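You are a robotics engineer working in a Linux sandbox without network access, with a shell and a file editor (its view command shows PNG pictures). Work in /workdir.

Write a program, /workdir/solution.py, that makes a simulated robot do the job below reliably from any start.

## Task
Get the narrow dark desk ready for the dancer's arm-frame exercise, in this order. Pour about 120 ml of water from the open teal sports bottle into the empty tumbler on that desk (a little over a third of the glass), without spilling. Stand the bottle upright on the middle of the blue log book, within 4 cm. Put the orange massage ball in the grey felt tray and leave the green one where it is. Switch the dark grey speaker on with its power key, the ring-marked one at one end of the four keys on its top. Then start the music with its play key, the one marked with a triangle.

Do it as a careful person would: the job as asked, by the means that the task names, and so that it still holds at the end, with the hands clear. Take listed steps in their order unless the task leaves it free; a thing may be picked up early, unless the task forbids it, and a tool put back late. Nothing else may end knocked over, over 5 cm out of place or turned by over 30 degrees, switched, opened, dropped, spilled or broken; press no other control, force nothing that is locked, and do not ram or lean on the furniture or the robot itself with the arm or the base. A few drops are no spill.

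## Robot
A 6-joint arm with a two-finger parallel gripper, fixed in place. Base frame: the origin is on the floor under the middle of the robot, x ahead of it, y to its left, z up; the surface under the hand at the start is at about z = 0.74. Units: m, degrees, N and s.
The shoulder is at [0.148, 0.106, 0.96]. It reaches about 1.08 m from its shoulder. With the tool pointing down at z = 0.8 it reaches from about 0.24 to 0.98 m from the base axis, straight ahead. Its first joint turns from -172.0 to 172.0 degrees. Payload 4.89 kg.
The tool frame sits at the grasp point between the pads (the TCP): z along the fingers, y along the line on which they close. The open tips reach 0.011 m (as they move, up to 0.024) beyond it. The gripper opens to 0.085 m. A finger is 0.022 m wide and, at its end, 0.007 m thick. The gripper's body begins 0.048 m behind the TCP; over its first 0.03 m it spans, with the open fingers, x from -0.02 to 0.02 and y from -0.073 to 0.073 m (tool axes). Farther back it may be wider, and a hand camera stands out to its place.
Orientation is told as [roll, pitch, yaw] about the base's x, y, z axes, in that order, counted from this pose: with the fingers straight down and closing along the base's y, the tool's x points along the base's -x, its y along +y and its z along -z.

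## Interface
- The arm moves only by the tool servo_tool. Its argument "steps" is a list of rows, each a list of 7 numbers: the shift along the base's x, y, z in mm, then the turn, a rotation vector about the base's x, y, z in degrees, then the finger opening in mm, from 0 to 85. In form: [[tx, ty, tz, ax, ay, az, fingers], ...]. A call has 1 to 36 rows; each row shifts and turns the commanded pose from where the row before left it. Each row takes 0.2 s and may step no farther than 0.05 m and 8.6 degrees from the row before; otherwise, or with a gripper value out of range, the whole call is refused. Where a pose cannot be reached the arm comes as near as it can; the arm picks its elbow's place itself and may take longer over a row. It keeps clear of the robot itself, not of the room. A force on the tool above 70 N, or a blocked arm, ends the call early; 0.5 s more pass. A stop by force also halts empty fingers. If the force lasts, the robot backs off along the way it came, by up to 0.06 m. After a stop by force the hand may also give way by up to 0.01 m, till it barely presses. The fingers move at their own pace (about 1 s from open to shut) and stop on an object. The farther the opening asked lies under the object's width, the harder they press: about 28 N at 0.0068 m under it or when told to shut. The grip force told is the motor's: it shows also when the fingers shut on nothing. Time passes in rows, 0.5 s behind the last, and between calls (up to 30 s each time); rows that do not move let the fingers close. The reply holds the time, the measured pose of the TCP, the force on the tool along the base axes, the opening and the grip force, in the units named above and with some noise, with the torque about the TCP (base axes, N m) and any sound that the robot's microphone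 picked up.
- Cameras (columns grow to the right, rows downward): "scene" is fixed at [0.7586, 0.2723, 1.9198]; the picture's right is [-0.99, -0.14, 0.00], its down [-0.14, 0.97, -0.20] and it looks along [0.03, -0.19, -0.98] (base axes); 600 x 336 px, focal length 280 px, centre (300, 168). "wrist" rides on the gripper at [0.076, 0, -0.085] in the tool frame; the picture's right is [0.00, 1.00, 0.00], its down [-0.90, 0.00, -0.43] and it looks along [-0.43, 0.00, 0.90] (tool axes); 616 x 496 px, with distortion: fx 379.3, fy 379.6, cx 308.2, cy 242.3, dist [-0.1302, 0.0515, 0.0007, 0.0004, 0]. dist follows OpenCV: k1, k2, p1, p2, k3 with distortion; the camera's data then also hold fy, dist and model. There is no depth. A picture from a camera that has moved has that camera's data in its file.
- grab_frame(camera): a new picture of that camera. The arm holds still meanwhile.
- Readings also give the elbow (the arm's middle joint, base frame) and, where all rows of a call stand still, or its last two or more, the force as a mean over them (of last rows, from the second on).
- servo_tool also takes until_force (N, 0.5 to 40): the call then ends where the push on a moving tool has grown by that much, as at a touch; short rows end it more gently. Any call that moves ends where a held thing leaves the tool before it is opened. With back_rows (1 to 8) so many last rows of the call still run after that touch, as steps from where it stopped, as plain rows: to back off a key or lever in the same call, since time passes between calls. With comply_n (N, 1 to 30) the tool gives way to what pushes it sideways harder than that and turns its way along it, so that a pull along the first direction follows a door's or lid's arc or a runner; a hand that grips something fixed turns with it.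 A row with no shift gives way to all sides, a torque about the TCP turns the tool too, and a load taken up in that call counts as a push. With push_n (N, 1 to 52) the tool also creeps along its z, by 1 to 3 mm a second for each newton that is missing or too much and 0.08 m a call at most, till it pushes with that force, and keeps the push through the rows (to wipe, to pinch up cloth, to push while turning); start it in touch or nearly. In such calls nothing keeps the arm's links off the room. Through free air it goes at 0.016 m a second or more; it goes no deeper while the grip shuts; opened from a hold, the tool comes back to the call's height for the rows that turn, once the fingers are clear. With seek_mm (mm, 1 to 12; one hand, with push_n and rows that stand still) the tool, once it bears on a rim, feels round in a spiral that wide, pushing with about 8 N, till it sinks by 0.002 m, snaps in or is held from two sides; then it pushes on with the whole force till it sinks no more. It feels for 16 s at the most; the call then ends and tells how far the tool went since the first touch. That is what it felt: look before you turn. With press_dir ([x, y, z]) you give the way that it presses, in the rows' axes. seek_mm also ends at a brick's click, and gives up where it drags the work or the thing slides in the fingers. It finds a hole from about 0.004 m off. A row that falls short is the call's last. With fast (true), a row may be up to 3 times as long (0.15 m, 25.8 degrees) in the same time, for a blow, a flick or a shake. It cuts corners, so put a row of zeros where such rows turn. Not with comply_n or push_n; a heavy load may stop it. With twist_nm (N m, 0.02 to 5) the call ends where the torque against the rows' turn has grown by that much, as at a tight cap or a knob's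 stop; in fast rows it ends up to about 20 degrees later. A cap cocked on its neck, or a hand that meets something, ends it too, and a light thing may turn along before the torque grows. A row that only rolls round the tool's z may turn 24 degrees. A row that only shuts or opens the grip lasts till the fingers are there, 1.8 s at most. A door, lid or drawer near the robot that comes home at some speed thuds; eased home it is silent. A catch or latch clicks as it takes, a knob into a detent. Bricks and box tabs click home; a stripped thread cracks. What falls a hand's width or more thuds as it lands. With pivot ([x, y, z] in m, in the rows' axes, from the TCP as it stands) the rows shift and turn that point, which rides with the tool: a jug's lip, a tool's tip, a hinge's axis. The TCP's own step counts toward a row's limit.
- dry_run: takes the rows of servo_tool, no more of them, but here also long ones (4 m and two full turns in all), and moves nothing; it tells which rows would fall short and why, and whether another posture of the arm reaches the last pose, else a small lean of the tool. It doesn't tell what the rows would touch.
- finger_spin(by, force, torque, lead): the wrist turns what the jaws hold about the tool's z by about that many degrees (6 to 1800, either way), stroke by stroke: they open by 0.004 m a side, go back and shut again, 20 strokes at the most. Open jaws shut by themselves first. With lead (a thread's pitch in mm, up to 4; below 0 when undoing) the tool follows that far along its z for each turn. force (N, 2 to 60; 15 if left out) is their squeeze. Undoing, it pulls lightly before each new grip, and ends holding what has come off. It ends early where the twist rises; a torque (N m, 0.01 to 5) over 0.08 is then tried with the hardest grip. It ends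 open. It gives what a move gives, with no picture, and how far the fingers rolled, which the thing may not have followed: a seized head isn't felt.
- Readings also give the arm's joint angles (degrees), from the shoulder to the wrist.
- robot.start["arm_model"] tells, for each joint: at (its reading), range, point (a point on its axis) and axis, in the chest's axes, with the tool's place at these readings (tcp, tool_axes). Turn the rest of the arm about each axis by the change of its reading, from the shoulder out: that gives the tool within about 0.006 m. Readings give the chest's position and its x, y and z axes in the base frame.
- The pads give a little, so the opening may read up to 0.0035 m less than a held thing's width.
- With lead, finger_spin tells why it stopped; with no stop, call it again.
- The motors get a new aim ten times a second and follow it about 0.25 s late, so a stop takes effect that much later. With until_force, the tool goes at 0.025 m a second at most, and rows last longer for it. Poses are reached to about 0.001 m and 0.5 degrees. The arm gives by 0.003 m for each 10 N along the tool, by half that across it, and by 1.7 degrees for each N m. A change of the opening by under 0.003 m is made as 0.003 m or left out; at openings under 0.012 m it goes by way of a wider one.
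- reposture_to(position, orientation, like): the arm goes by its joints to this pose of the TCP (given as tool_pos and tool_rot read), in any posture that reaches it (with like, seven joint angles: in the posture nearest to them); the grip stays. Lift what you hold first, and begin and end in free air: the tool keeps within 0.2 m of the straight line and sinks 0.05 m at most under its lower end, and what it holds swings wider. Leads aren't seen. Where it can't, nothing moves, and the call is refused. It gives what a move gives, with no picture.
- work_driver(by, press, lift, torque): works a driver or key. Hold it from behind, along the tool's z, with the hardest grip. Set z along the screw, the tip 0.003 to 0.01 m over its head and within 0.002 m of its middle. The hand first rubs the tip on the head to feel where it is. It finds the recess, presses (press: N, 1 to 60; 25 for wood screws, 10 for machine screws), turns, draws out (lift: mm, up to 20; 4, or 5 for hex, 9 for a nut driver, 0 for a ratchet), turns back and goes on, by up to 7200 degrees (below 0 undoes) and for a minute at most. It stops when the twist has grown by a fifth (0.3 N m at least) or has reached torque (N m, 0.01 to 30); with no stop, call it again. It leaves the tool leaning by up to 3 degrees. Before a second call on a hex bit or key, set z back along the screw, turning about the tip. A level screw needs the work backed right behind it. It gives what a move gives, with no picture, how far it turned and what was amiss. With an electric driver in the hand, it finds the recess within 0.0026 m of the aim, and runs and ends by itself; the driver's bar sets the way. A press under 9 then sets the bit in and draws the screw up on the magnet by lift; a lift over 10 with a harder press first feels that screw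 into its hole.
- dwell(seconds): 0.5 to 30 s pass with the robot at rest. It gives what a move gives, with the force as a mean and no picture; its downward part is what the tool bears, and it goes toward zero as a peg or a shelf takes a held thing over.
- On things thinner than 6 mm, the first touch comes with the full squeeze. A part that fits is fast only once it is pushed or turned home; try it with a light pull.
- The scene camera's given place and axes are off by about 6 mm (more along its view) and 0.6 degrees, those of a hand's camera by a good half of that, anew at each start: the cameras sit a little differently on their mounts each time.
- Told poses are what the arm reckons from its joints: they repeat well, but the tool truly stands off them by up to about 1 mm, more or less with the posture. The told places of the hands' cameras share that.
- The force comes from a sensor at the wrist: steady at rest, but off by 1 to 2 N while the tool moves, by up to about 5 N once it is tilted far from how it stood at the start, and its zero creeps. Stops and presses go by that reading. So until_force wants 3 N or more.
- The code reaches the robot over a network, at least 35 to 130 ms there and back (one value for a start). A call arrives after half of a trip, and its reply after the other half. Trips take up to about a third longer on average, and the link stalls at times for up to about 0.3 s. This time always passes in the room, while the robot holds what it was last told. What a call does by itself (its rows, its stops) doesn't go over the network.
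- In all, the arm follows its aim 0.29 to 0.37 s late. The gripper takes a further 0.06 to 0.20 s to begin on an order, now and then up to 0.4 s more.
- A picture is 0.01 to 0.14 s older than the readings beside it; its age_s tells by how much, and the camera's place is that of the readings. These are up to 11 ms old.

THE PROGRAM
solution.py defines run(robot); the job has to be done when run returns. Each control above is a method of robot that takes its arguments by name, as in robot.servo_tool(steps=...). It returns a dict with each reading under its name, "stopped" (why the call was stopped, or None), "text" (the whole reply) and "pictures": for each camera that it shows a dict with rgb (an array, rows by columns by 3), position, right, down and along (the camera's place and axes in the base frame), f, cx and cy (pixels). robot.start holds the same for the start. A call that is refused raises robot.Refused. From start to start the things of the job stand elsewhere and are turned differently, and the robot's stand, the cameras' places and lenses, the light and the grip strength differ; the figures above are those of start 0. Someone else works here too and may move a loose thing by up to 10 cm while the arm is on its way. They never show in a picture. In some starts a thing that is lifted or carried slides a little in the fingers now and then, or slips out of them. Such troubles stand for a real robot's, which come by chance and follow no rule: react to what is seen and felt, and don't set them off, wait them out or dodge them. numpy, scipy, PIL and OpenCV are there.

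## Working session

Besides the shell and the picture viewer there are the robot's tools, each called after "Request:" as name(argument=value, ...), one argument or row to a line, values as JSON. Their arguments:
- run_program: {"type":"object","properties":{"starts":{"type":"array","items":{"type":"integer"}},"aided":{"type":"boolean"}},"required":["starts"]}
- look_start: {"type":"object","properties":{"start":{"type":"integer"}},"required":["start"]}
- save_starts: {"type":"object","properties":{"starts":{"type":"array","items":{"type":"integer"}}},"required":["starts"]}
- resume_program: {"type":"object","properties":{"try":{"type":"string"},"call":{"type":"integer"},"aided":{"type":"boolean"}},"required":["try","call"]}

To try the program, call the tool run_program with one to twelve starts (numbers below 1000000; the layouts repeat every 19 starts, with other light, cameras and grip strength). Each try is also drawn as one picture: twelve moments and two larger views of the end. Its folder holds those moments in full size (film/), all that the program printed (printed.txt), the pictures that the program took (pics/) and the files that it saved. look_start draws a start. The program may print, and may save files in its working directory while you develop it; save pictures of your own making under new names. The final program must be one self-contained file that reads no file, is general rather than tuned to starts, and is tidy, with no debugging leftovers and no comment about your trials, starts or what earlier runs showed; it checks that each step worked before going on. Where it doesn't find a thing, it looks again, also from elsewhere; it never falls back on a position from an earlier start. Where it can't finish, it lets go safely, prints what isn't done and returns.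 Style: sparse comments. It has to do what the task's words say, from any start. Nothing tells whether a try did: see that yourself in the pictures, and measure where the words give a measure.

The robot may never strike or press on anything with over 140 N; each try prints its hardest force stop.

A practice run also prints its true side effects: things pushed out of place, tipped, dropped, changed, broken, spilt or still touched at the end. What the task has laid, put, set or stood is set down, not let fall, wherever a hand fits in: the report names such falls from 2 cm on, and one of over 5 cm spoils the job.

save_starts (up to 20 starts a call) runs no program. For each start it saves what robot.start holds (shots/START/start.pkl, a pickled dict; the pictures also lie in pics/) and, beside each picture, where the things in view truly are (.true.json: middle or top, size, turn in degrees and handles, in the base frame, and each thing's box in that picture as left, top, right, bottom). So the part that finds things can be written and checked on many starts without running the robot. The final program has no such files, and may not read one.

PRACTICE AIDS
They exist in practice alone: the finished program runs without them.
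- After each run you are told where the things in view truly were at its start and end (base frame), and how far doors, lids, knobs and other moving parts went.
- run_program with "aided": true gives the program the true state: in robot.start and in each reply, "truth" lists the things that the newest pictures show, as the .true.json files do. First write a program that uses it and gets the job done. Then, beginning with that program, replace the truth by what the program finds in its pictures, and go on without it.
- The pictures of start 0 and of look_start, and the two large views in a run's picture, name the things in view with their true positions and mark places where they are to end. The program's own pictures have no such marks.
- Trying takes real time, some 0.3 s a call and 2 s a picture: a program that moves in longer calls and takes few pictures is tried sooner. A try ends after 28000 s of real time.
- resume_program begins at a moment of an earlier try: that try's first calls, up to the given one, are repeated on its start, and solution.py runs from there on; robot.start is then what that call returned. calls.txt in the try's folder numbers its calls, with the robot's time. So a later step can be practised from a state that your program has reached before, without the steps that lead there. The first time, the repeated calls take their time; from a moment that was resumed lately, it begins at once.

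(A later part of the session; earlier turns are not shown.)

```bash
cd /workdir/dev; wc -l parts/*; cat parts/60_job.py
```

```text
   70 parts/10_head.py
  181 parts/20_view.py
  260 parts/30_find.py
  256 parts/40_plan.py
  124 parts/50_arm.py
  436 parts/60_job.py
 1327 total
# ---------------------------------------------------------------- the job

THINGS = ("speaker", "bottle", "orange ball", "green ball", "book", "tray", "tumbler")
SURVEYS = ([(.53, -.3, 1.25), (.53, .05, 1.25), (.53, .4, 1.25)],
           [(.58, .5, 1.12), (.66, .2, 1.12), (.66, -.1, 1.12), (.6, -.4, 1.12)],
           [(.4, -.4, 1.12), (.42, -.1, 1.12), (.42, .2, 1.12), (.4, .5, 1.12)])
GENTLY = {"step": 0.022, "swing": 4.5}


class Job:
    def __init__(self, robot):
        self.arm, self.room = Arm(robot), Room()
        self.first = robot.start["pictures"]["wrist"], self.arm.pose
        self.things = self.room.things
        self.held = self.taken_from = None
        self.hold = self.first_hold = None  # the bottle's foot and axes in the tool frame
        self.base = DESK  # the height of what the bottle stands on
        self.bare = self.lifted = None  # the force on the empty hand, and the pose for weighing
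        self.poured, self.content, self.doubt = 0.0, None, 25.0  # millilitres

    # -- looking

    def notice(self, name, views, near=True):
        """Update the thing's place; False where the views do not show it."""
        desk, guess = self.room.desk, self.things.get(name) if near else None
        if name == "bottle":
            place = find_bottle(views, desk, self.base)
        elif name.endswith("ball"):
            place = find_ball(views, name, desk)
        elif name == "speaker":
            place = find_keys(views, desk, None if guess is None else guess.mean(0))
        else:
            for view in views:
                for key in self.things.get("speaker", ()):
                    view.hide([(0, 0.048), (KEY_TOP - DESK, 0.048)], at(key, DESK))
                if "bottle" in self.things:
                    view.hide(BOTTLE, at(self.things["bottle"], self.base))
            if name == "tumbler":
                (score, place), least = find_glass(views, desk, guess), 0.6
            elif name == "book":
                (score, place), least = find_box(views, desk, BOOK, 0.002, bluish, guess), 0.8
            else:
                (score, place), least = find_box(views, desk, TRAY, 0.02, greyish, guess), 1.1
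            place = place if score > least else None
        if place is not None:
            self.things[name] = place
        return place is not None

    def survey(self):
        """Look over the whole desk, and again from other places while something is missing."""
        arm, shots, missing = self.arm, [], THINGS
        arm.change_posture(False)
        self.things.clear()
        for spots in SURVEYS:
            for spot in sorted(spots, key=lambda s: s[1], reverse=bool(arm.aim[0][1] > 0.05)):
                self.travel(from_above(np.array(spot), 0))
                shots.append(arm.picture())
            if not arm.calibrated:
                (picture, pose), images = self.first, [shot[0]["rgb"] for shot in shots]
                arm.mount, arm.calibrated = calibrate(picture, *pose, [picture["rgb"], *images])
                arm.balance = white_balance(images)
            views = [arm.view(*shot) for shot in shots]
            self.room.desk = self.room.desk or find_desk(views)
            if self.room.desk and arm.calibrated:
                missing = [name for name in missing if not self.notice(name, views, near=False)]
                if not missing:
                    break

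    def place_of(self, name):
        if name not in self.things:
            raise Retry(f"the {name} was not found")
        return self.things[name]

    # -- moving

    def travel(self, goal, **pace):
        """Up, across and down to the goal."""
        arm, ways = self.arm, []
        for height in (TRAVEL, TRAVEL + 0.06, TRAVEL + 0.12):
            up, over = [self.raised(pose, height) for pose in (arm.aim, goal)]
            across = [up, *around(up, over)]
            room = self.room.margin(across, arm.flipped, self.hold) if self.room.desk else 1
            ways.append((room, 0.1 * height, across))
        arm.move(*best_of(ways, -0.01, 0.025), goal, **pace)

    def raised(self, pose, height):
        position, axes = pose
        if position[2] >= height:
            return pose
        if self.arm.flipped:
            return at(position, height), axes
        return from_above(at(position, height), np.degrees(np.arctan2(-axes[0, 1], axes[1, 1])))

    # -- holding the bottle

    def take_bottle(self):
        arm, heading, stage = self.arm, None, 0
        self.place_of("bottle")
        arm.change_posture(True)
        for _ in range(7):
            aimed = self.things["bottle"]
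            heading, way = plan_bottle_grasp(self.room, self.base, heading)
            if stage == 0:
                self.travel(way[0])
            else:
                arm.move(way[1], step=0.025)
                self.bare = arm.weigh()
            views = [arm.look()]
            if not self.notice("bottle", views):
                raise Retry("the bottle is not where it was")
            self.notice("tumbler", views)
            stage = stage + 1 if apart(aimed, self.things["bottle"]) < (0.03, 0.012)[stage] else 0
            if stage == 2:
                break
        else:
            raise Retry("the bottle does not stay put")
        foot = at(self.things["bottle"], self.base)
        arm.move((foot + GRIP_HEIGHT * Z, way[2][1]), step=0.02)
        view, (position, axes) = arm.look(), arm.pose
        hold = axes.T @ (foot - position), axes.T @ turn(Z, heading)
        seen = find_hold(view, position, axes, hold, standing=True)
        if seen is None or np.linalg.norm(seen[0] - hold[0]) > 0.007:
            raise Retry("the bottle is not between the fingers")
        arm.grip(0)
        if not 0.06 < arm.opening < 0.078:
            raise Retry("the fingers missed the bottle")
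        del self.things["bottle"]
        self.held, self.taken_from, arm.gripping = "bottle", foot, True
        self.hold = self.first_hold = (seen[0] * [1, 0, 1], hold[1])
        arm.shift(0.045 * Z, step=0.015)
        self.lifted = arm.aim
        self.look_holding()

    def look_holding(self, slack=0.014):
        """A view past the held bottle; it also tells how the bottle sits in the fingers."""
        view, (position, axes) = self.arm.look(), self.arm.pose
        hold = find_hold(view, position, axes, self.first_hold)
        if hold is None:
            raise Retry("the bottle does not sit right in the fingers")
        self.hold = hold
        if -hold[0] @ hold[1][:, 2] > GRIP_HEIGHT + slack:
            raise Retry("the bottle has slid down in the fingers")
        view.hide(BOTTLE, self.bottle_foot(), axes @ hold[1], 0.003)
        return view

    def bottle_foot(self):
        position, axes = self.arm.pose
        return position + axes @ self.hold[0]

    def tilt(self):
        return float(np.degrees(np.arccos(min((self.arm.pose[1] @ self.hold[1])[2, 2], 1))))

    def peek(self, name, distance, spots, turned=0.0):
        """Look at these spots of the thing past the held bottle, and round about if it is not there."""
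        offsets = [(0, 0), (0, .08), (0, -.08), (.08, 0), (-.08, 0)]
        for _ in range(8):
            middle, views = at(self.place_of(name)[:2] + offsets[0], DESK), []
            for spot in spots:
                self.travel(plan_peek(self.room, self.hold, self.arm.mount[0], middle + spot, distance,
                                      bearing(middle) + turned, self.arm.aim[1]), **GENTLY)
                views.append(self.look_holding())
            if not self.notice(name, views):
                offsets.pop(0)
                if not offsets:
                    break
            elif apart(self.things[name], middle) < 0.025:
                return views[-1]
            else:
                offsets.insert(0, (0, 0))
        raise Retry(f"the {name} is not where it was")

    def lower_bottle(self, foot):
        """Bring the bottle upright to that spot, until it touches."""
        arm = self.arm
        if apart(self.bottle_foot(), foot) > 0.03 or self.tilt() > 15:
            heading = plan_set_down(self.room, self.hold, foot)
            self.travel(holding_pose(self.hold, np.zeros(3), foot + 0.08 * Z, heading), **GENTLY)
        with suppress(Retry):
            self.look_holding(slack=0.1)
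            arm.move(holding_pose(self.hold, np.zeros(3), foot + 0.012 * Z, heading_of(arm.aim[1])), step=0.012)
        if not arm.touch(self.bottle_foot()[2] - DESK + 0.015, 3.5):
            raise Retry("the bottle did not touch down")

    def release_bottle(self, foot):
        self.arm.grip(85)
        self.held, self.hold, self.base = None, None, foot[2]
        self.things["bottle"] = foot[:2]
        self.arm.move(*leaving(*self.arm.aim), step=0.025)

    # -- pouring

    def weigh_water(self):
        if self.arm.aim is not self.lifted:
            self.travel((self.lifted[0] + 0.08 * Z, self.lifted[1]), **GENTLY)
        return (self.bare - self.arm.weigh() - EMPTY_BOTTLE_N) / NEWTON_PER_ML

    def gauge(self):
        """Find the tumbler and correct the poured amount by its level, or else by the bottle's weight."""
        readings = []
        for turned in (0, 35, -35):
            seen = find_water(self.peek("tumbler", 0.3, [0.045 * Z], turned), self.things["tumbler"])
            if self.poured < TRICKLE_ML:
                return
            if seen is not None:
                if abs(seen - self.poured) < self.doubt + 10 or any(abs(seen - other) < 8 for other in readings):
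                    self.poured, self.doubt = seen, 2
                    return
                readings.append(seen)
        left, self.doubt = self.weigh_water(), 5
        if abs(left - self.content) > 55:
            self.poured, self.content, self.doubt = max(self.poured + self.content - left, 0), left, 25
        self.peek("tumbler", 0.3, [0.045 * Z])

    def over_glass(self):
        """Whether the tumbler's rim shows where it belongs."""
        glass = self.things["tumbler"]
        for _ in range(2):
            score, place = find_glass([self.look_holding()], self.room.desk, glass, 0.06)
            if score > 0.15 and apart(place, glass) < 0.011:
                return True
        return False

    def tip_in(self, goal):
        """Tilt in small steps until the tumbler has that much; stops early where the tumbler has gone."""
        arm, before, expected = self.arm, self.poured, self.content
        heading, side, floor = plan_pour(self.room, self.hold, arm.aim[1])

        def tipped(tilt):
            return pouring_pose(self.hold, self.things["tumbler"], heading, side, tilt, floor)
        keep, kept, tails = expected + 10 + 2 * self.doubt, [], []
        first = tilt_for(keep + 20)
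        ready = min(first, 62)
        self.travel(tipped(35), **GENTLY)
        try:
            self.look_holding()
            arm.move(*map(tipped, np.linspace(35, ready, 6)), step=0.012, swing=2.5)
            if not self.over_glass():
                return
            arm.move(*map(tipped, np.linspace(ready, first, 6)), step=0.008, swing=1.5)
            while self.poured < goal - 4 and keep > 20 and self.over_glass():
                arm.send([tipped(tilt_for(keep))])
                early = arm.rest(0.5)
                arm.rest(1.0)
                tails.append(arm.rest(1.5) - early)
                kept.append(retained(self.tilt()))
                volume = first_volume(expected, self.doubt, kept, np.array(tails))
                self.content = min(volume, *kept)
                self.poured = before + volume - self.content
                missing = goal - self.poured
                keep -= missing / np.ceil(max(missing / 22, 1))
            arm.rest(1.5)
        finally:
            arm.move(*map(tipped, np.linspace(self.tilt(), 35, 10)), step=0.015, swing=3.5)

    # -- the ball

    def take_ball(self):
        arm, name = self.arm, "orange ball"
        arm.change_posture(False)
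        yaw, stage = None, 0
        for _ in range(9):
            aimed = self.things[name]
            grasp = at(aimed, DESK + BALL_R + 0.004)
            yaw = plan_yaw(self.room, grasp, [name], yaw)
            pose = from_above(grasp + (0.2, 0.07, 0)[stage] * Z, yaw)
            if stage == 0:
                self.travel(pose)
            else:
                arm.move(pose, step=0.03)
            views = [arm.look()]
            if not self.notice(name, views):
                raise Retry("the orange ball is not where it was")
            self.notice("green ball", views)
            off = apart(aimed, self.things[name])
            if stage == 2 and off < 0.006:
                break
            stage = 0 if off > (0.04, 0.015, 0.008)[stage] else min(stage + 1, 2)
        else:
            raise Retry("the hand did not get round the ball")
        arm.grip(0)
        if not 0.048 < arm.opening < 0.07:
            raise Retry("the fingers missed the ball")
        self.taken_from = at(self.things.pop(name), DESK)
        self.held, arm.gripping = name, True

    def set_ball_down(self, spot):
        arm = self.arm
        centre = spot + BALL_R * Z
        yaw = plan_yaw(self.room, centre, ["tray"])
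        self.travel(from_above(centre + 0.03 * Z, yaw))
        if not arm.touch(0.045, 3.5):
            raise Retry("the ball did not touch down")
        arm.shift(0.001 * Z)
        arm.grip(85)
        self.held = None
        arm.move(from_above(centre + 0.16 * Z, yaw), step=0.03)

    def ball_in_tray(self):
        tray = self.place_of("tray")
        offset = (self.place_of("orange ball") - tray[:2]) @ turn(Z, tray[2])[:2, :2]
        return np.abs(offset).max() < TRAY[0] / 2 - 0.025

    # -- the speaker

    def look_at_keys(self):
        """The keys from the power key on, with the view that shows them."""
        middle = at(self.place_of("speaker").mean(0), KEY_TOP)
        for offset, yaw in (((0, 0, .075), -20), ((-.02, 0, .1), 0), ((0, .02, .06), -35), ((-.03, -.02, .075), 0)):
            pose = from_above(middle + offset, yaw)
            if apart(pose[0], self.arm.aim[0]) < 0.12:
                self.arm.move(pose)
            else:
                self.travel(pose)
            view = self.arm.look()
            if self.notice("speaker", [view]):
                keys = power_first(view, self.things["speaker"])
                if keys is not None:
                    return keys, view
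        raise Retry("the speaker's keys could not be told apart")

    def tap(self, key, force):
        arm = self.arm
        yaw = plan_yaw(self.room, key + 0.02 * Z, ["speaker"], opening=0)
        axes = from_above(key + 0.025 * Z, yaw)[1]
        touching = key - SHUT_TIPS * axes[:, 2]
        arm.grip(0)
        arm.move((touching + 0.025 * Z, axes), (touching + 0.007 * Z, axes), step=0.02)
        arm.touch(0.014, force)
        arm.shift(0.04 * Z, step=0.02)
        arm.grip(85)

    # -- the steps

    def pour(self):
        self.place_of("tumbler")
        if self.held != "bottle":
            self.take_bottle()
        if self.content is None:
            self.content = self.weigh_water()
        for _ in range(7):
            self.gauge()
            if self.poured > WANTED_ML - 11:
                print(f"The tumbler holds {self.poured:.0f} ml.")
                return
            self.tip_in(FIRST_ML if self.poured < TRICKLE_ML else WANTED_ML)
        raise Retry("too little water reached the tumbler")

    def stand_bottle(self):
        along = 0.045 * turn(Z, self.place_of("book")[2]) @ X
        if self.held != "bottle":
            self.take_bottle()
        self.peek("book", 0.43, [-along, along])  # no single view past the bottle shows both ends
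        foot = at(self.things["book"], DESK + BOOK[2])
        self.lower_bottle(foot)
        if self.bottle_foot()[2] < DESK + BOOK[2] / 2:
            raise Retry("the book is not under the bottle")
        self.release_bottle(foot)
        position, axes = self.arm.aim
        self.arm.move((position + 0.03 * Z, level(heading_of(axes), 30)))
        views = [self.arm.look()]
        if not self.notice("bottle", views):
            raise Retry("the bottle does not stand where it was put")
        if not self.notice("book", views) or apart(self.things["bottle"], self.things["book"]) > 0.025:
            raise Retry("the bottle is not on the middle of the book")

    def stow_ball(self):
        if self.ball_in_tray():
            return
        self.take_ball()
        for _ in range(3):
            aimed = self.things["tray"]
            self.travel(from_above(at(aimed[:2] - (0.06, 0), TRAVEL), 0))
            view = self.arm.look()
            view.clear[cv2.dilate(view.colour("orange ball"), np.ones((9, 9))) > 0] = 0
            if not self.notice("tray", [view]):
                raise Retry("the tray is not where it was")
            if apart(aimed, self.things["tray"]) < 0.03:
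                break
        self.set_ball_down(at(self.things["tray"], DESK + 0.006))
        views = [self.arm.look()]
        if not (self.notice("orange ball", views) and self.notice("tray", views) and self.ball_in_tray()):
            raise Retry("the ball is not in the tray")

    def press(self, index):
        """Press that key until its lamp shines."""
        self.arm.change_posture(False)
        keys, view = self.look_at_keys()
        for force in (5, 7, 10):
            if not lamp_lit(view, keys, index):
                self.tap(at(keys[index], KEY_TOP), force)
                keys, view = self.look_at_keys()
        if not lamp_lit(view, keys, index):
            raise Retry("the key's lamp did not light")

    # -- when something goes wrong

    def clear_hand(self):
        """Put back what the hand holds, open it and raise it."""
        arm = self.arm
        if self.held == "bottle" and arm.opening > 0.035:
            self.lower_bottle(self.taken_from)
            self.release_bottle(self.taken_from)
        elif self.held and arm.opening > 0.035:
            self.set_ball_down(self.taken_from)
        self.held = self.hold = None
        arm.grip(85)
        if arm.flipped and arm.aim[0][2] < TRAVEL:
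            arm.move(*leaving(*arm.aim), step=0.025)
        arm.move(self.raised(arm.aim, TRAVEL))

    def attempt(self, step):
        for again in range(8):
            try:
                if again:
                    self.clear_hand()
                if again or not self.things:
                    self.survey()
                step()
                return True
            except (Retry, self.arm.robot.Refused) as trouble:
                print("Trouble:", trouble)
        return False


def run(robot):
    job = Job(robot)
    steps = [(job.pour, "pour the water"), (job.stand_bottle, "stand the bottle on the log book"),
             (job.stow_ball, "put the orange ball in the tray"), (lambda: job.press(0), "switch the speaker on"),
             (lambda: job.press(1), "start the music")]
    while steps and job.attempt(steps[0][0]):
        steps.pop(0)
    try:
        job.clear_hand()
    except (Retry, robot.Refused) as trouble:
        print("The hand could not be cleared:", trouble)
    print("Not done: " + ", ".join(words for _, words in steps) if steps else "Done.")
```

```bash
cd /workdir; ls runs | tail -20; grep -E "STEP|LEVEL|POURED" runs/014_start100{3,4}/log.txt
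```

```text
011_start233
011_start32
011_start37
011_start5002
012_start101
012_start202
012_start303
012_start404
012_start5002
012_start505
012_start606
012_start707
012_start808
012_start909
014_start1001
014_start1002
014_start1003
014_start1004
014_start1006
014_start1008
runs/014_start1003/log.txt:LEVEL 12 [0.5347 0.075 ] None
runs/014_start1003/log.txt:STEP 330 0.0 268 268
runs/014_start1003/log.txt:STEP 309 0.06 270 268
runs/014_start1003/log.txt:STEP 290 0.06 275 268
runs/014_start1003/log.txt:STEP 268 0.03 261 268
runs/014_start1003/log.txt:STEP 256 0.14 274 268
runs/014_start1003/log.txt:STEP 236 0.1 276 268
runs/014_start1003/log.txt:STEP 212 0.09 276 268
runs/014_start1003/log.txt:STEP 201 0.08 276 268
runs/014_start1003/log.txt:LEVEL 23 [0.5347 0.074 ] 70.23013487875761
runs/014_start1003/log.txt:POURED model 75 now 70 content 201 doubt 2
runs/014_start1003/log.txt:STEP 220 -0.02 201 201
runs/014_start1003/log.txt:STEP 200 -0.01 200 201
runs/014_start1003/log.txt:STEP 187 0.03 200 201
runs/014_start1003/log.txt:STEP 166 0.14 200 201
runs/014_start1003/log.txt:STEP 154 0.04 200 201
runs/014_start1003/log.txt:STEP 154 -0.02 200 201
runs/014_start1003/log.txt:STEP 141 0.0 200 201
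runs/014_start1003/log.txt:LEVEL 33 [0.5347 0.074 ] 131.40466793410786
runs/014_start1003/log.txt:POURED model 129 now 131 content 141 doubt 2
runs/014_start1004/log.txt:LEVEL 10 [0.5919 0.093 ] None
runs/014_start1004/log.txt:STEP 295 0.01 241 242
runs/014_start1004/log.txt:STEP 276 0.03 241 242
runs/014_start1004/log.txt:STEP 254 0.15 271 242
runs/014_start1004/log.txt:STEP 240 0.12 276 242
runs/014_start1004/log.txt:STEP 223 0.07 276 242
runs/014_start1004/log.txt:STEP 211 0.05 277 242
runs/014_start1004/log.txt:STEP 188 0.16 277 242
runs/014_start1004/log.txt:LEVEL 20 [0.5919 0.092 ] 83.15682300842016
runs/014_start1004/log.txt:POURED model 89 now 83 content 188 doubt 2
runs/014_start1004/log.txt:STEP 197 0.01 188 188
runs/014_start1004/log.txt:STEP 174 0.07 187 188
runs/014_start1004/log.txt:STEP 169 0.1 187 188
runs/014_start1004/log.txt:STEP 144 0.15 187 188
runs/014_start1004/log.txt:LEVEL 27 [0.5919 0.092 ] 130.48655254833696
runs/014_start1004/log.txt:POURED model 126 now 130 content 144 doubt 2
```

```bash
cd /workdir/dev; cat parts/10_head.py parts/20_view.py parts/30_find.py
```

```text
"""Pour water, stand the bottle on the log book, put the orange ball away, start the speaker."""
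import warnings
from contextlib import suppress
from itertools import product

import cv2
import numpy as np
from scipy.ndimage import map_coordinates
from scipy.optimize import least_squares
from scipy.spatial.transform import Rotation

X, Y, Z = np.eye(3)
DOWN = np.diag([-1.0, 1.0, -1.0])

# Sizes of the things, in metres. Profiles are (height, radius).
DESK = 0.74
BOTTLE = np.array([(0, .035), (.156, .035), (.188, .0208), (.208, .0208)])
BOTTLE_INSIDE = np.array([(.003, .0335), (.156, .0335), (.188, .0195), (.208, .0195)])
GLASS = np.array([(0, .034), (.092, .0395)])
GLASS_INSIDE = np.array([(.009, .0315), (.092, .0373)])
BALL_R = 0.0315
BOOK = (0.21, 0.148, 0.012)
TRAY = (0.15, 0.15, 0.03)
KEY_TOP, KEY_PITCH = DESK + 0.121, 0.044

WANTED_ML = 120
FIRST_ML = 78  # poured before the first look at the level
TRICKLE_ML = 15  # too little to show a level
NEWTON_PER_ML = 0.00981
EMPTY_BOTTLE_N = 1.28
TAIL_SHARE = 0.6  # of what a step of tilt pours, this much leaves after the arm has stopped
GRIP_HEIGHT = 0.12
SHUT_TIPS = 0.0235
TRAVEL = 1.02  # from this height on the hand and its load clear everything on the desk


class Retry(Exception):
    """The step has to begin again with a fresh look."""


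def unit(v):
    return v / np.linalg.norm(v, axis=-1, keepdims=True)


def turn(axis, degrees):
    return Rotation.from_rotvec(np.radians(degrees) * np.asarray(axis, float)).as_matrix()


def angle(axes, other):
    return np.degrees(Rotation.from_matrix(other @ axes.T).magnitude())


def at(xy, z):
    return np.array([xy[0], xy[1], z])


def apart(a, b):
    return float(np.hypot(a[0] - b[0], a[1] - b[1]))


def heading_of(axes):
    """The heading of a level hand, from the line on which its fingers close."""
    return np.degrees(np.arctan2(axes[0, 1], -axes[1, 1]))


def level(heading, dip=0.0):
    """Fingers pointing along the heading, camera on top."""
    return turn(Z, heading) @ turn(Y, dip) @ np.array([Z, -Y, X]).T


# ---------------------------------------------------------------- pictures

class View:
    """A picture with its camera's place and axes (rows: right, down, along)."""

    def __init__(self, picture, origin, axes, balance=1.0):
        self.origin, self.axes = origin, axes
        self.rgb = cv2.GaussianBlur(np.float32(picture["rgb"] * balance), (0, 0), 0.8)
        self.lens = np.array([[picture["f"], 0, picture["cx"]],
                              [0, picture.get("fy", picture["f"]), picture["cy"]], [0, 0, 1.0]])
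        self.dist = np.array(picture.get("dist", np.zeros(5)), float)
        self.clear = np.ones(self.rgb.shape[:2], np.uint8)

    def project(self, points, shift=np.zeros(6)):
        """Pixels of points; shift moves and turns the camera in its own axes."""
        c = (np.asarray(points) - self.origin) @ self.axes.T - shift[:3]
        c = c @ Rotation.from_rotvec(shift[3:]).as_matrix().T
        x, y = np.moveaxis(c[..., :2] / np.maximum(c[..., 2:], 1e-4), -1, 0)
        r = np.minimum(x * x + y * y, 3.0)
        k1, k2, p1, p2, k3 = self.dist
        xy = np.stack([x * k + 2 * p1 * x * y + p2 * (r + 2 * x * x),
                       y * k + p1 * (r + 2 * y * y) + 2 * p2 * x * y], -1)
        return xy * self.lens.diagonal()[:2] + self.lens[:2, 2]

    def rays(self, pixels):
        xy = cv2.undistortPointsIter(np.asarray(pixels, float).reshape(-1, 1, 2), self.lens, self.dist,
                                     None, None, (cv2.TERM_CRITERIA_COUNT, 20, 0)).reshape(-1, 2)
        return unit(np.c_[xy, np.ones(len(xy))] @ self.axes)

    def on_plane(self, pixels, z):
        d = self.rays(pixels)
        return self.origin + d * ((z - self.origin[2]) / np.minimum(d[:, 2:], -1e-6))

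    def colour(self, name):
        """Mask of the pixels that have the named thing's colour."""
        hue, saturation, value = cv2.split(cv2.cvtColor(self.rgb, cv2.COLOR_RGB2HSV))
        low, high, least, bright = {"bottle": (148, 200, .3, 22), "green ball": (85, 147, .3, 45),
                                    "orange ball": (8, 40, .66, 45), "book": (208, 258, .22, 35)}[name]
        mask = (hue > low) & (hue < high) & (saturation > least) & (value > bright)
        mask = cv2.morphologyEx(np.uint8(mask), cv2.MORPH_OPEN, np.ones((3, 3)))
        if name == "bottle":  # its gloss mirrors the floor
            red, green, blue = cv2.split(self.rgb)
            pale = (green > red + 1) & (green > blue) & ((saturation < least) | (hue > 135))
            mask |= pale & cv2.dilate(mask, np.ones((25, 25)))
            mask = cv2.morphologyEx(mask, cv2.MORPH_OPEN, np.ones((3, 3)))
        return mask

    def hide_hand(self, position, axes, opening):
        inner, tip = opening / 2 - 0.001, 0.011 + (0.085 - opening) * 0.25
        pad = [(x, inner + y, z) for x in (-.012, .012) for y in (0, .012) for z in (tip - .04, tip)]
        link = [(x, y, z) for x in (-.018, .018)
                for y, z in ((inner + .004, tip - .036), (inner + .026, tip - .033), (.075, -.04), (.02, -.06))]
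        palm = [(x, y, -.048) for x in (-.02, .014) for y in (0, .04)]
        for side in (-1, 1):
            for part in (pad, link, palm):
                pixels = self.project(position + (np.array(part) * [1, side, 1]) @ axes.T)
                cv2.fillConvexPoly(self.clear, cv2.convexHull(pixels.astype(np.int32)), 0)

    def hide(self, profile, foot, axes=np.eye(3), margin=0.002):
        """Mark the part of the picture that a round thing covers."""
        for band in zip(profile, profile[1:]):
            rings = np.concatenate([circle(r + margin, h) for h, r in band]) @ axes.T + foot
            if ((rings - self.origin) @ self.axes[2]).min() > 0.01:
                cv2.fillConvexPoly(self.clear, cv2.convexHull(self.project(rings).astype(np.int32)), 0)


def circle(radius, height, n=36):
    phi = np.linspace(0, 2 * np.pi, n, endpoint=False)
    return np.c_[radius * np.cos(phi), radius * np.sin(phi), np.full(n, height)]


def sample(image, pixels, order=1):
    return map_coordinates(image, [pixels[..., 1], pixels[..., 0]], order=order)


def white_balance(images):
    """Gains for red, green and blue that give the room its usual, slightly warm cast."""
    pixels = np.log(np.array(images)[:, ::4, ::4].reshape(-1, 3) + 4.0)
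    return np.exp([0.18, 0, -0.11] - np.median(pixels - pixels[:, 1:2], 0))


def calibrate(picture, position, axes, images):
    """The hand camera's place and axes in the tool frame, from the light strips on the open pads."""
    view = View(picture, (np.array(picture["position"]) - position) @ axes,
                np.array([picture["right"], picture["down"], picture["along"]]) @ axes)
    top, low, inner, outer, root, tip = .01076, .0083, .0442, .0494, -.0273, .0084
    points, ahead, light = [], [], []
    for s in (-1, 1):
        for a, b, side, n in (((top, inner, root + .002), (top, inner, tip - .002), Y, 12),
                              ((top, outer, root + .002), (top, outer, root + .022), -Y, 10),
                              ((low, inner + .001, root), (low, outer - .001, root), X, 5)):
            line = np.linspace(a, b, n)
            points.append(line * [1, s, 1])
            ahead.append((line + 1e-4 * unit(line[1] - line[0])) * [1, s, 1])
            light.append((line + 1e-4 * side) * [1, s, 1])
    points, ahead, light = map(np.concatenate, (points, ahead, light))
    pixels = view.project(points)
    normal = unit(view.project(ahead) - pixels)[:, ::-1] * [-1, 1]
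    normal *= np.sign(((view.project(light) - pixels) * normal).sum(1))[:, None]
    grey = np.log(np.median([np.mean(image, 2) for image in images], 0) + 8)

    def contrast(image, where, width):
        return sample(image, where + width * normal) - sample(image, where - width * normal)

    steps = np.arange(-0.018, 0.0181, 0.0012)
    shifts = np.array(np.meshgrid(steps[3:-3], steps[3:-3], steps)).reshape(3, -1).T
    where = view.project(points - (shifts @ view.axes)[:, None])
    score = np.clip(contrast(cv2.GaussianBlur(grey, (0, 0), 2.5), where, 2), -.2, .2).mean(1)
    shift = np.r_[shifts[score.argmax()], 0, 0, 0]
    grey = cv2.GaussianBlur(grey, (0, 0), 1)
    for reach in (8, 5, 2.5):
        where = view.project(points, shift) + np.arange(-reach, reach, .25)[:, None, None] * normal
        strength = contrast(grey, where, 0.7)
        edge, found = where[strength.argmax(0), np.arange(len(points))], strength.max(0) > 0.04

        def misfit(x):
            off = ((view.project(points, x) - edge) * normal).sum(1)
            return np.r_[off[found] / 0.5, x[:3] / 0.005, x[3:] / 0.006]
        fit = least_squares(misfit, shift, loss="soft_l1", x_scale=0.001)
        shift = fit.x
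    good = np.sum(np.abs(fit.fun[:-6]) < 2) > 0.6 * len(points)
    return (view.origin + shift[:3] @ view.axes, Rotation.from_rotvec(shift[3:]).as_matrix() @ view.axes), good


class Chart:
    """Views redrawn from straight above, on a level plane; rows run along x, columns along y."""

    def __init__(self, views, low, high, z, cell, quorum=1):
        self.low, self.cell, self.quorum = np.array(low, float), cell, min(quorum, len(views))
        gx, gy = np.meshgrid(*[np.arange(a, b, cell) for a, b in zip(low, high)], indexing="ij")
        self.points = np.dstack([gx, gy, np.full_like(gx, z)])
        self.views = views
        self.maps = [v.project(self.points).astype(np.float32) for v in views]
        self.seen = [cv2.erode(cv2.remap(v.clear, m, None, cv2.INTER_NEAREST), np.ones((5, 5))).astype(np.float32)
                     for v, m in zip(views, self.maps)]
        self.count = np.sum(self.seen, 0)

    def warp(self, images):
        return [cv2.remap(np.float32(image), m, None, cv2.INTER_LINEAR) for image, m in zip(images, self.maps)]

    def mean(self, layers):
        return sum(a * s for a, s in zip(layers, self.seen)) / np.maximum(self.count, self.quorum)

    def edges(self, knee):
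        """Edge strength and direction, as the cosine and sine of twice the angle."""
        cosine, sine = [], []
        for image in self.warp([np.log(v.rgb + 10) for v in self.views]):
            gx, gy = cv2.Sobel(image, -1, 0, 1) / 8, cv2.Sobel(image, -1, 1, 0) / 8
            total = (gx * gx + gy * gy).mean(2) + knee ** 2
            cosine.append((gx * gx - gy * gy).mean(2) / total)
            sine.append((2 * gx * gy).mean(2) / total)
        return self.mean(cosine), self.mean(sine)

    def distance(self, size, corner, yaw=0.0, margin=0.02):
        """Signed distance to a rounded rectangle, as a kernel."""
        n = int((np.hypot(*size[:2]) / 2 + margin) / self.cell)
        grid = np.dstack(np.mgrid[-n:n + 1, -n:n + 1]) * self.cell @ turn(Z, yaw)[:2, :2]
        q = np.abs(grid) - np.array(size[:2]) / 2 + corner
        return (np.linalg.norm(np.maximum(q, 0), axis=2) + np.minimum(q.max(2), 0) - corner).astype(np.float32)

    def outline(self, edges, distance):
        """How well the edges follow a shape's outline, for each place of the shape."""
        gx, gy = np.gradient(distance / self.cell)
        band = np.exp(-0.5 * (distance / max(self.cell, 0.001)) ** 2)
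        return sum(self.average(e, band * k, band) for e, k in zip(edges, (gx * gx - gy * gy, 2 * gx * gy)))

    def average(self, image, kernel, weight=None):
        """The mean under the kernel; up to a third of it may be out of sight at no cost."""
        weight = kernel if weight is None else weight
        return smear(image, kernel, weight) / np.maximum(smear(self.count > 0, weight, weight), 0.67)

    def peak(self, score):
        i, j = np.unravel_index(np.argmax(score), score.shape)
        return self.points[i, j, :2], float(score[i, j])


def smear(image, kernel, weight):
    return cv2.filter2D(np.float32(image), -1, np.float32(kernel / np.sum(weight)), borderType=cv2.BORDER_CONSTANT)


# ---------------------------------------------------------------- finding things

WORKSPACE = (0.30, -0.68), (1.12, 0.80)


def window(guess, reach):
    return WORKSPACE if guess is None else (guess[:2] - reach, guess[:2] + reach)


def find_desk(views):
    """The desk top's near and far edge, each as x = a * y + b, or None."""
    chart = Chart(views, *WORKSPACE, DESK, 0.004)
    grey = chart.mean(chart.warp([np.log(v.rgb.mean(2) + 8) for v in views]))
    xs, ys, seen = chart.points[:, 0, 0], chart.points[0, :, 1], chart.count > 0
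    step = np.where(seen[4:] & seen[:-4], grey[4:] - grey[:-4], 0)
    columns = np.flatnonzero(np.abs(ys - 0.1) < 0.35)
    lines = []
    for sign in (-1, 1):
        options = []
        for slope in np.arange(-0.2, 0.201, 0.01):
            rows = np.arange(len(step))[:, None] + np.round(slope * ys[columns] / chart.cell).astype(int)
            total = np.clip(sign * step[np.clip(rows, 0, len(step) - 1), columns], -0.5, 1.2).mean(1)
            options.append((total.max(), slope, xs[total.argmax() + 2]))
        lines.append(max(options))
    (contrast0, *near), (contrast1, *far) = lines
    if min(contrast0, contrast1) < 0.15 or far[1] - near[1] < 0.25:
        return None
    return np.array(near), np.array(far)


def on_desk(desk, xy, margin=0.0):
    x, y = xy[..., 0], xy[..., 1]
    return (x > np.polyval(desk[0], y) + margin) & (x < np.polyval(desk[1], y) - margin)


def blobs(view, name, least):
    """For each patch of that colour: its pixels and the rays through its free outline."""
    count, labels, stats, _ = cv2.connectedComponentsWithStats(
        cv2.morphologyEx(view.colour(name), cv2.MORPH_CLOSE, np.ones((5, 5))))
    free = cv2.erode(view.clear, np.ones((5, 5)), borderValue=0)
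    for k in np.argsort(-stats[1:, cv2.CC_STAT_AREA])[:4] + 1:
        if stats[k, cv2.CC_STAT_AREA] >= least:
            patch = (labels == k).astype(np.uint8)
            outline = max(cv2.findContours(patch, cv2.RETR_EXTERNAL, cv2.CHAIN_APPROX_NONE)[0], key=len)[:, 0]
            outline = outline[free[outline[:, 1], outline[:, 0]] > 0]
            if len(outline) >= 30:
                yield patch, view.rays(outline[::1 + len(outline) // 160])


def find_ball(views, name, desk):
    """The middle of the ball, from the cone of rays that touch it."""
    found = []
    for view in views:
        for _, rays in blobs(view, name, 150):
            def misfit(c):
                return np.linalg.norm(np.cross(rays, c - view.origin), axis=1) - BALL_R
            axis = unit(rays.mean(0))
            first = view.origin + axis * BALL_R / np.median(np.linalg.norm(np.cross(rays, axis), axis=1))
            fit = least_squares(misfit, first, loss="cauchy", f_scale=0.001)
            sight = fit.x - view.origin
            centre = view.origin + sight * (DESK + BALL_R - view.origin[2]) / sight[2]
            share, distance = np.mean(np.abs(fit.fun) < 0.002), np.linalg.norm(sight)
            if share > 0.5 and np.linalg.norm(centre - fit.x) < 0.17 * distance and on_desk(desk, centre, -0.01):
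                found.append((share * len(rays) ** 0.5 / distance / (2 - axis @ view.axes[2]) ** 6, centre))
    return max(found, key=lambda f: f[0])[1][:2] if found else None


def bottle_gap(origin, rays, foot, axes):
    """How far each ray passes from the bottle's surface; negative where it goes through."""
    o, d = (origin - foot) @ axes, rays @ axes
    nearest = (at((0, 0), BOTTLE[-1, 0] / 2) - o) @ d.T
    p = o + d[:, None] * (nearest[:, None] + np.linspace(-0.11, 0.11, 148))[..., None]
    side = np.hypot(p[..., 0], p[..., 1]) - np.interp(p[..., 2], *BOTTLE.T)
    return np.maximum(side, np.maximum(-p[..., 2], p[..., 2] - BOTTLE[-1, 0])).min(1)


def find_bottle(views, desk, base=DESK):
    """Where the bottle stands upright, from its outline."""
    outlines, starts = [], []
    for view in views:
        for patch, rays in list(blobs(view, "bottle", 500))[:1]:
            outlines.append((view.origin, rays))
            middle = unit(rays.mean(0))
            for height in (0.05, 0.11, 0.17):
                starts.append(view.on_plane(np.argwhere(patch).mean(0)[::-1], base + height)[0, :2])
            starts += [(view.origin + middle * distance)[:2] for distance in (0.1, 0.2)]
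    if not outlines:
        return None

    def misfit(xy):
        return np.concatenate([bottle_gap(o, rays, at(xy, base), np.eye(3)) for o, rays in outlines])
    starts = sorted(starts, key=lambda xy: np.minimum(np.abs(misfit(xy)), 0.03).mean())[:3]
    fits = [least_squares(misfit, xy, loss="cauchy", f_scale=0.004, diff_step=1e-3) for xy in starts]
    fit = least_squares(misfit, min(fits, key=lambda f: f.cost).x, loss="cauchy", f_scale=0.001, diff_step=5e-4)
    return fit.x if np.mean(np.abs(fit.fun) < 0.003) > 0.6 and on_desk(desk, fit.x) else None


def find_box(views, desk, size, corner, tint, guess=None, reach=0.24):
    """Middle, yaw and score of a flat-topped box, from the outline of its top and its tint."""
    chart = Chart(views, *window(guess, reach), DESK + size[2], 0.003 if guess is None else 0.002)
    edges, like = chart.edges(0.04), chart.mean(chart.warp([tint(v) for v in views]))
    allowed = on_desk(desk, chart.points)
    options = []
    for yaw in np.arange(0, 90 if size[0] == size[1] else 180, 4.0):
        distance = chart.distance(size, corner, yaw)
        score = chart.outline(edges, distance) + chart.average(like, distance < 0) \
            - 0.5 * chart.average(like, (distance > 0.004) & (distance < 0.02))
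        xy, best = chart.peak(np.where(allowed, score, -1))
        options.append((best, np.r_[xy, yaw]))
    return max(options, key=lambda o: o[0])


def bluish(view):
    return view.colour("book")


def greyish(view):
    """High on the cool grey of felt and plastic, low on the warm desk and on the book."""
    blue = np.log((view.rgb[..., 2] + 6) / (view.rgb[..., 0] + 6))
    blue -= np.median(blue[view.clear > 0])
    return np.clip((blue - 0.08) / 0.12, 0, 1) * (blue < 0.75)


def find_glass(views, desk, guess=None, reach=0.17):
    """The tumbler's middle and a score, from the circles of its rim and of its floor."""
    cell, knee = (0.002, 0.03) if guess is None else (0.001, 0.02)
    score = 0
    for (height, radius), weight in ((GLASS[-1] - (0, 0.001), 1.0), (GLASS_INSIDE[0], 0.5)):
        chart = Chart(views, *window(guess, reach), DESK + height, cell, quorum=2)
        ring = chart.distance((2 * radius, 2 * radius), radius)
        score = score + weight * chart.outline(chart.edges(knee), ring)
        if weight == 1.0:
            vivid = [np.ptp(v.rgb, axis=2) > 0.55 * v.rgb.max(2) + 8 for v in views]
            score -= 1.5 * chart.average(chart.mean(chart.warp(vivid)), ring < 0.016)
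    xy, best = chart.peak(np.where(on_desk(desk, chart.points, 0.01), score, -1))
    return best, xy


def find_water(view, glass):
    """Millilitres in the tumbler, from the light band behind its near wall, or None."""
    blue = np.log(view.rgb[..., 2] + 10)
    facing = unit(at(view.origin[:2] - glass, 0))
    arc = np.array([turn(Z, degrees) @ facing for degrees in np.linspace(-60, 60, 80)])

    def rise(centres, radius):
        low, high = (view.project(centres[:, None] + radius * arc + dz * Z) for dz in (-0.0007, 0.0007))
        return np.mean(np.arcsinh((sample(blue, high) - sample(blue, low)) / 0.05) * sample(view.clear, low, 0), 1)
    floor = GLASS_INSIDE[0, 0]
    slope = (view.origin[2] - DESK - floor) / (apart(view.origin, glass) - GLASS[0, 1])
    aside, higher = np.mgrid[-7:8, -14:15].reshape(2, -1, 1) * 0.0005
    centres = at(glass, DESK + floor) + aside * np.cross(Z, facing) - (0.0015 + higher / slope) * facing
    score = rise(centres, np.interp(floor, *GLASS.T)) + 70 * higher[:, 0]  # the lower of two edges is the foot
    middle = np.average(centres, 0, np.exp((score - score.max()) / 0.03))
    depth, step = np.linspace(0, 0.062, 249, retstep=True)
    fall = -rise(middle + np.outer(depth, Z), np.interp(floor + depth, *GLASS.T)[:, None, None])
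    top = np.argmax(fall)
    rival = fall[np.abs(depth - depth[top]) > 0.005].max()
    if score.max() < 0.8 or fall[top] < max(0.15, 2 * rival) or depth[top] > 0.06:
        return None
    return 1e6 * np.pi * step * np.sum(np.interp(floor + depth[:top], *GLASS_INSIDE.T) ** 2)


def find_keys(views, desk, guess=None, reach=0.22):
    """The middles of four evenly spaced light marks in a row, at the height of the speaker's top."""
    chart = Chart(views, *window(guess, reach), KEY_TOP, 0.001)
    grey = chart.mean(chart.warp([v.rgb.mean(2) for v in views]))
    ground = cv2.GaussianBlur(grey, (0, 0), 7) + 8
    spot = (cv2.GaussianBlur(grey, (0, 0), 2.5) + 8) / ground - 1
    inside = cv2.erode(np.uint8(chart.count > 0), np.ones((9, 9))) > 0
    peaks = (spot == cv2.dilate(spot, np.ones((13, 13)))) & (spot > 0.04) & inside & on_desk(desk, chart.points)
    order = np.argsort(-spot[peaks])[:200]
    places, strength = chart.points[peaks][order, :2], spot[peaks][order]
    gaps = np.linalg.norm(places[:, None] - places, axis=2)
    rough = cv2.GaussianBlur(np.abs(spot), (0, 0), 2)
    rows = []
    for i, j in np.argwhere(np.triu(np.abs(gaps - 3 * KEY_PITCH) < 0.006)):
        off = np.linalg.norm(np.linspace(places[i], places[j], 4)[:, None] - places, axis=2)
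        if off.min(1).max() < 0.005:
            between = (np.linspace(places[i], places[j], 7)[1::2] - chart.low) / chart.cell
            marks = off.argmin(1)
            rows.append((strength[marks].min() - sample(rough, between[:, ::-1]).max(), places[marks]))
    score, marks = max(rows, key=lambda r: r[0], default=(0, None))
    if score < 0.025:
        return None
    return marks.mean(0) + np.outer(np.arange(4) - 1.5, unit(marks[3] - marks[0])) * KEY_PITCH


def power_first(view, keys):
    """The keys in order from the power key, or None. Its mark and the minus are long, the other two are not."""
    length = []
    for xy in keys:
        grey = Chart([view], xy - 0.008, xy + 0.008, KEY_TOP, 0.0002).warp([view.rgb.mean(2)])[0]
        mark = np.argwhere(grey > (np.median(grey) + np.percentile(grey, 99)) / 2)
        if len(mark) < 20:
            return None
        spread = np.linalg.eigvalsh(np.cov(mark.T))
        length.append(np.sqrt(spread[1] / max(spread[0], 0.25)))
    for order in ([0, 1, 2, 3], [3, 2, 1, 0]):
        power, play, minus, plus = np.array(length)[order]
        if min(power, minus) > 1.15 * max(play, plus):
            return keys[order]
    return None


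def lamp_lit(view, keys, index):
    """Whether the lamp beside that key shines."""
    key, row = keys[index], unit(keys[3] - keys[0])
    chart = Chart([view], key - 0.045, key + 0.045, KEY_TOP - 0.002, 0.0005)
    offset = chart.points[..., :2] - key
    along, across = np.abs(offset @ row), np.abs(offset @ [-row[1], row[0]])
    light = np.minimum(chart.warp([view.rgb.max(2)])[0], 255)
    beside = (along < 0.008) & (across > 0.017) & (across < 0.036) & (chart.count > 0)
    spot = light - cv2.medianBlur(np.uint8(light), 31)
    return np.sum(beside & (spot > 85)) >= 12


def near_outline(view):
    """Pixels on the sides and the top of a bottle that fills much of the picture."""
    count, labels, stats, _ = cv2.connectedComponentsWithStats(view.colour("bottle"))
    mask = np.isin(labels, np.flatnonzero(stats[1:, cv2.CC_STAT_AREA] > 3000) + 1)
    rows, columns = np.flatnonzero(mask.sum(1) > 100)[4::4], np.flatnonzero(mask.any(0))
    if len(rows) < 20:
        return None
    top = mask.argmax(0)
    columns = columns[top[columns] < top[columns].min() + 12][8:-8:4]
    edges = []
    for pixels, outward in ((np.c_[mask[rows].argmax(1), rows], (-1, 0)),
                            (np.c_[mask.shape[1] - 1 - mask[rows, ::-1].argmax(1), rows], (1, 0)),
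                            (np.c_[columns, top[columns]], (0, -1))):
        where = pixels + np.multiply.outer(np.arange(-3, 14, 0.25), outward)[:, None]
        step = np.linalg.norm([sample(layer, where + outward) - sample(layer, where - outward)
                               for layer in cv2.split(view.rgb)], axis=0)
        edge = where[step.argmax(0), np.arange(len(pixels))]
        edges.append(edge[(sample(view.clear, where[[0, -1]], 0).min(0) > 0) & (step.max(0) > 6)])
    return np.concatenate(edges)


def find_hold(view, position, axes, guess, standing=False):
    """The foot and axes, in the tool frame, of the bottle between the fingers, or None."""
    pixels = near_outline(view)
    if pixels is None or len(pixels) < 40:
        return None
    origin, rays = (view.origin - position) @ axes, view.rays(pixels) @ axes
    middle = -guess[0] @ guess[1][:, 2]
    spread = (.002, .01, .01, .001, .001) if standing else (.02, .002, .001, .05, .01)

    def pose(x):
        leaning = Rotation.from_rotvec([0, x[3], x[4]]).as_matrix() @ guess[1]
        return x[:3] + guess[0] + (guess[1] - leaning)[:, 2] * middle, leaning

    def misfit(x):
        return bottle_gap(origin, rays, *pose(x - 1))

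    def cost(x, scale):
        off = misfit(x)
        return np.r_[np.sign(off) * np.sqrt(np.log1p((off / scale) ** 2)), (x - 1) / spread]
    x = np.ones(5)
    for scale in (0.005, 0.002, 0.0005):
        x = least_squares(cost, x, diff_step=2e-4, x_scale=[1, 1, 1, 15, 15], args=(scale,)).x
    return pose((x - 1) * [1, standing, 1, 1, 0]) if np.mean(np.abs(misfit(x)) < 0.001) > 0.6 else None
```

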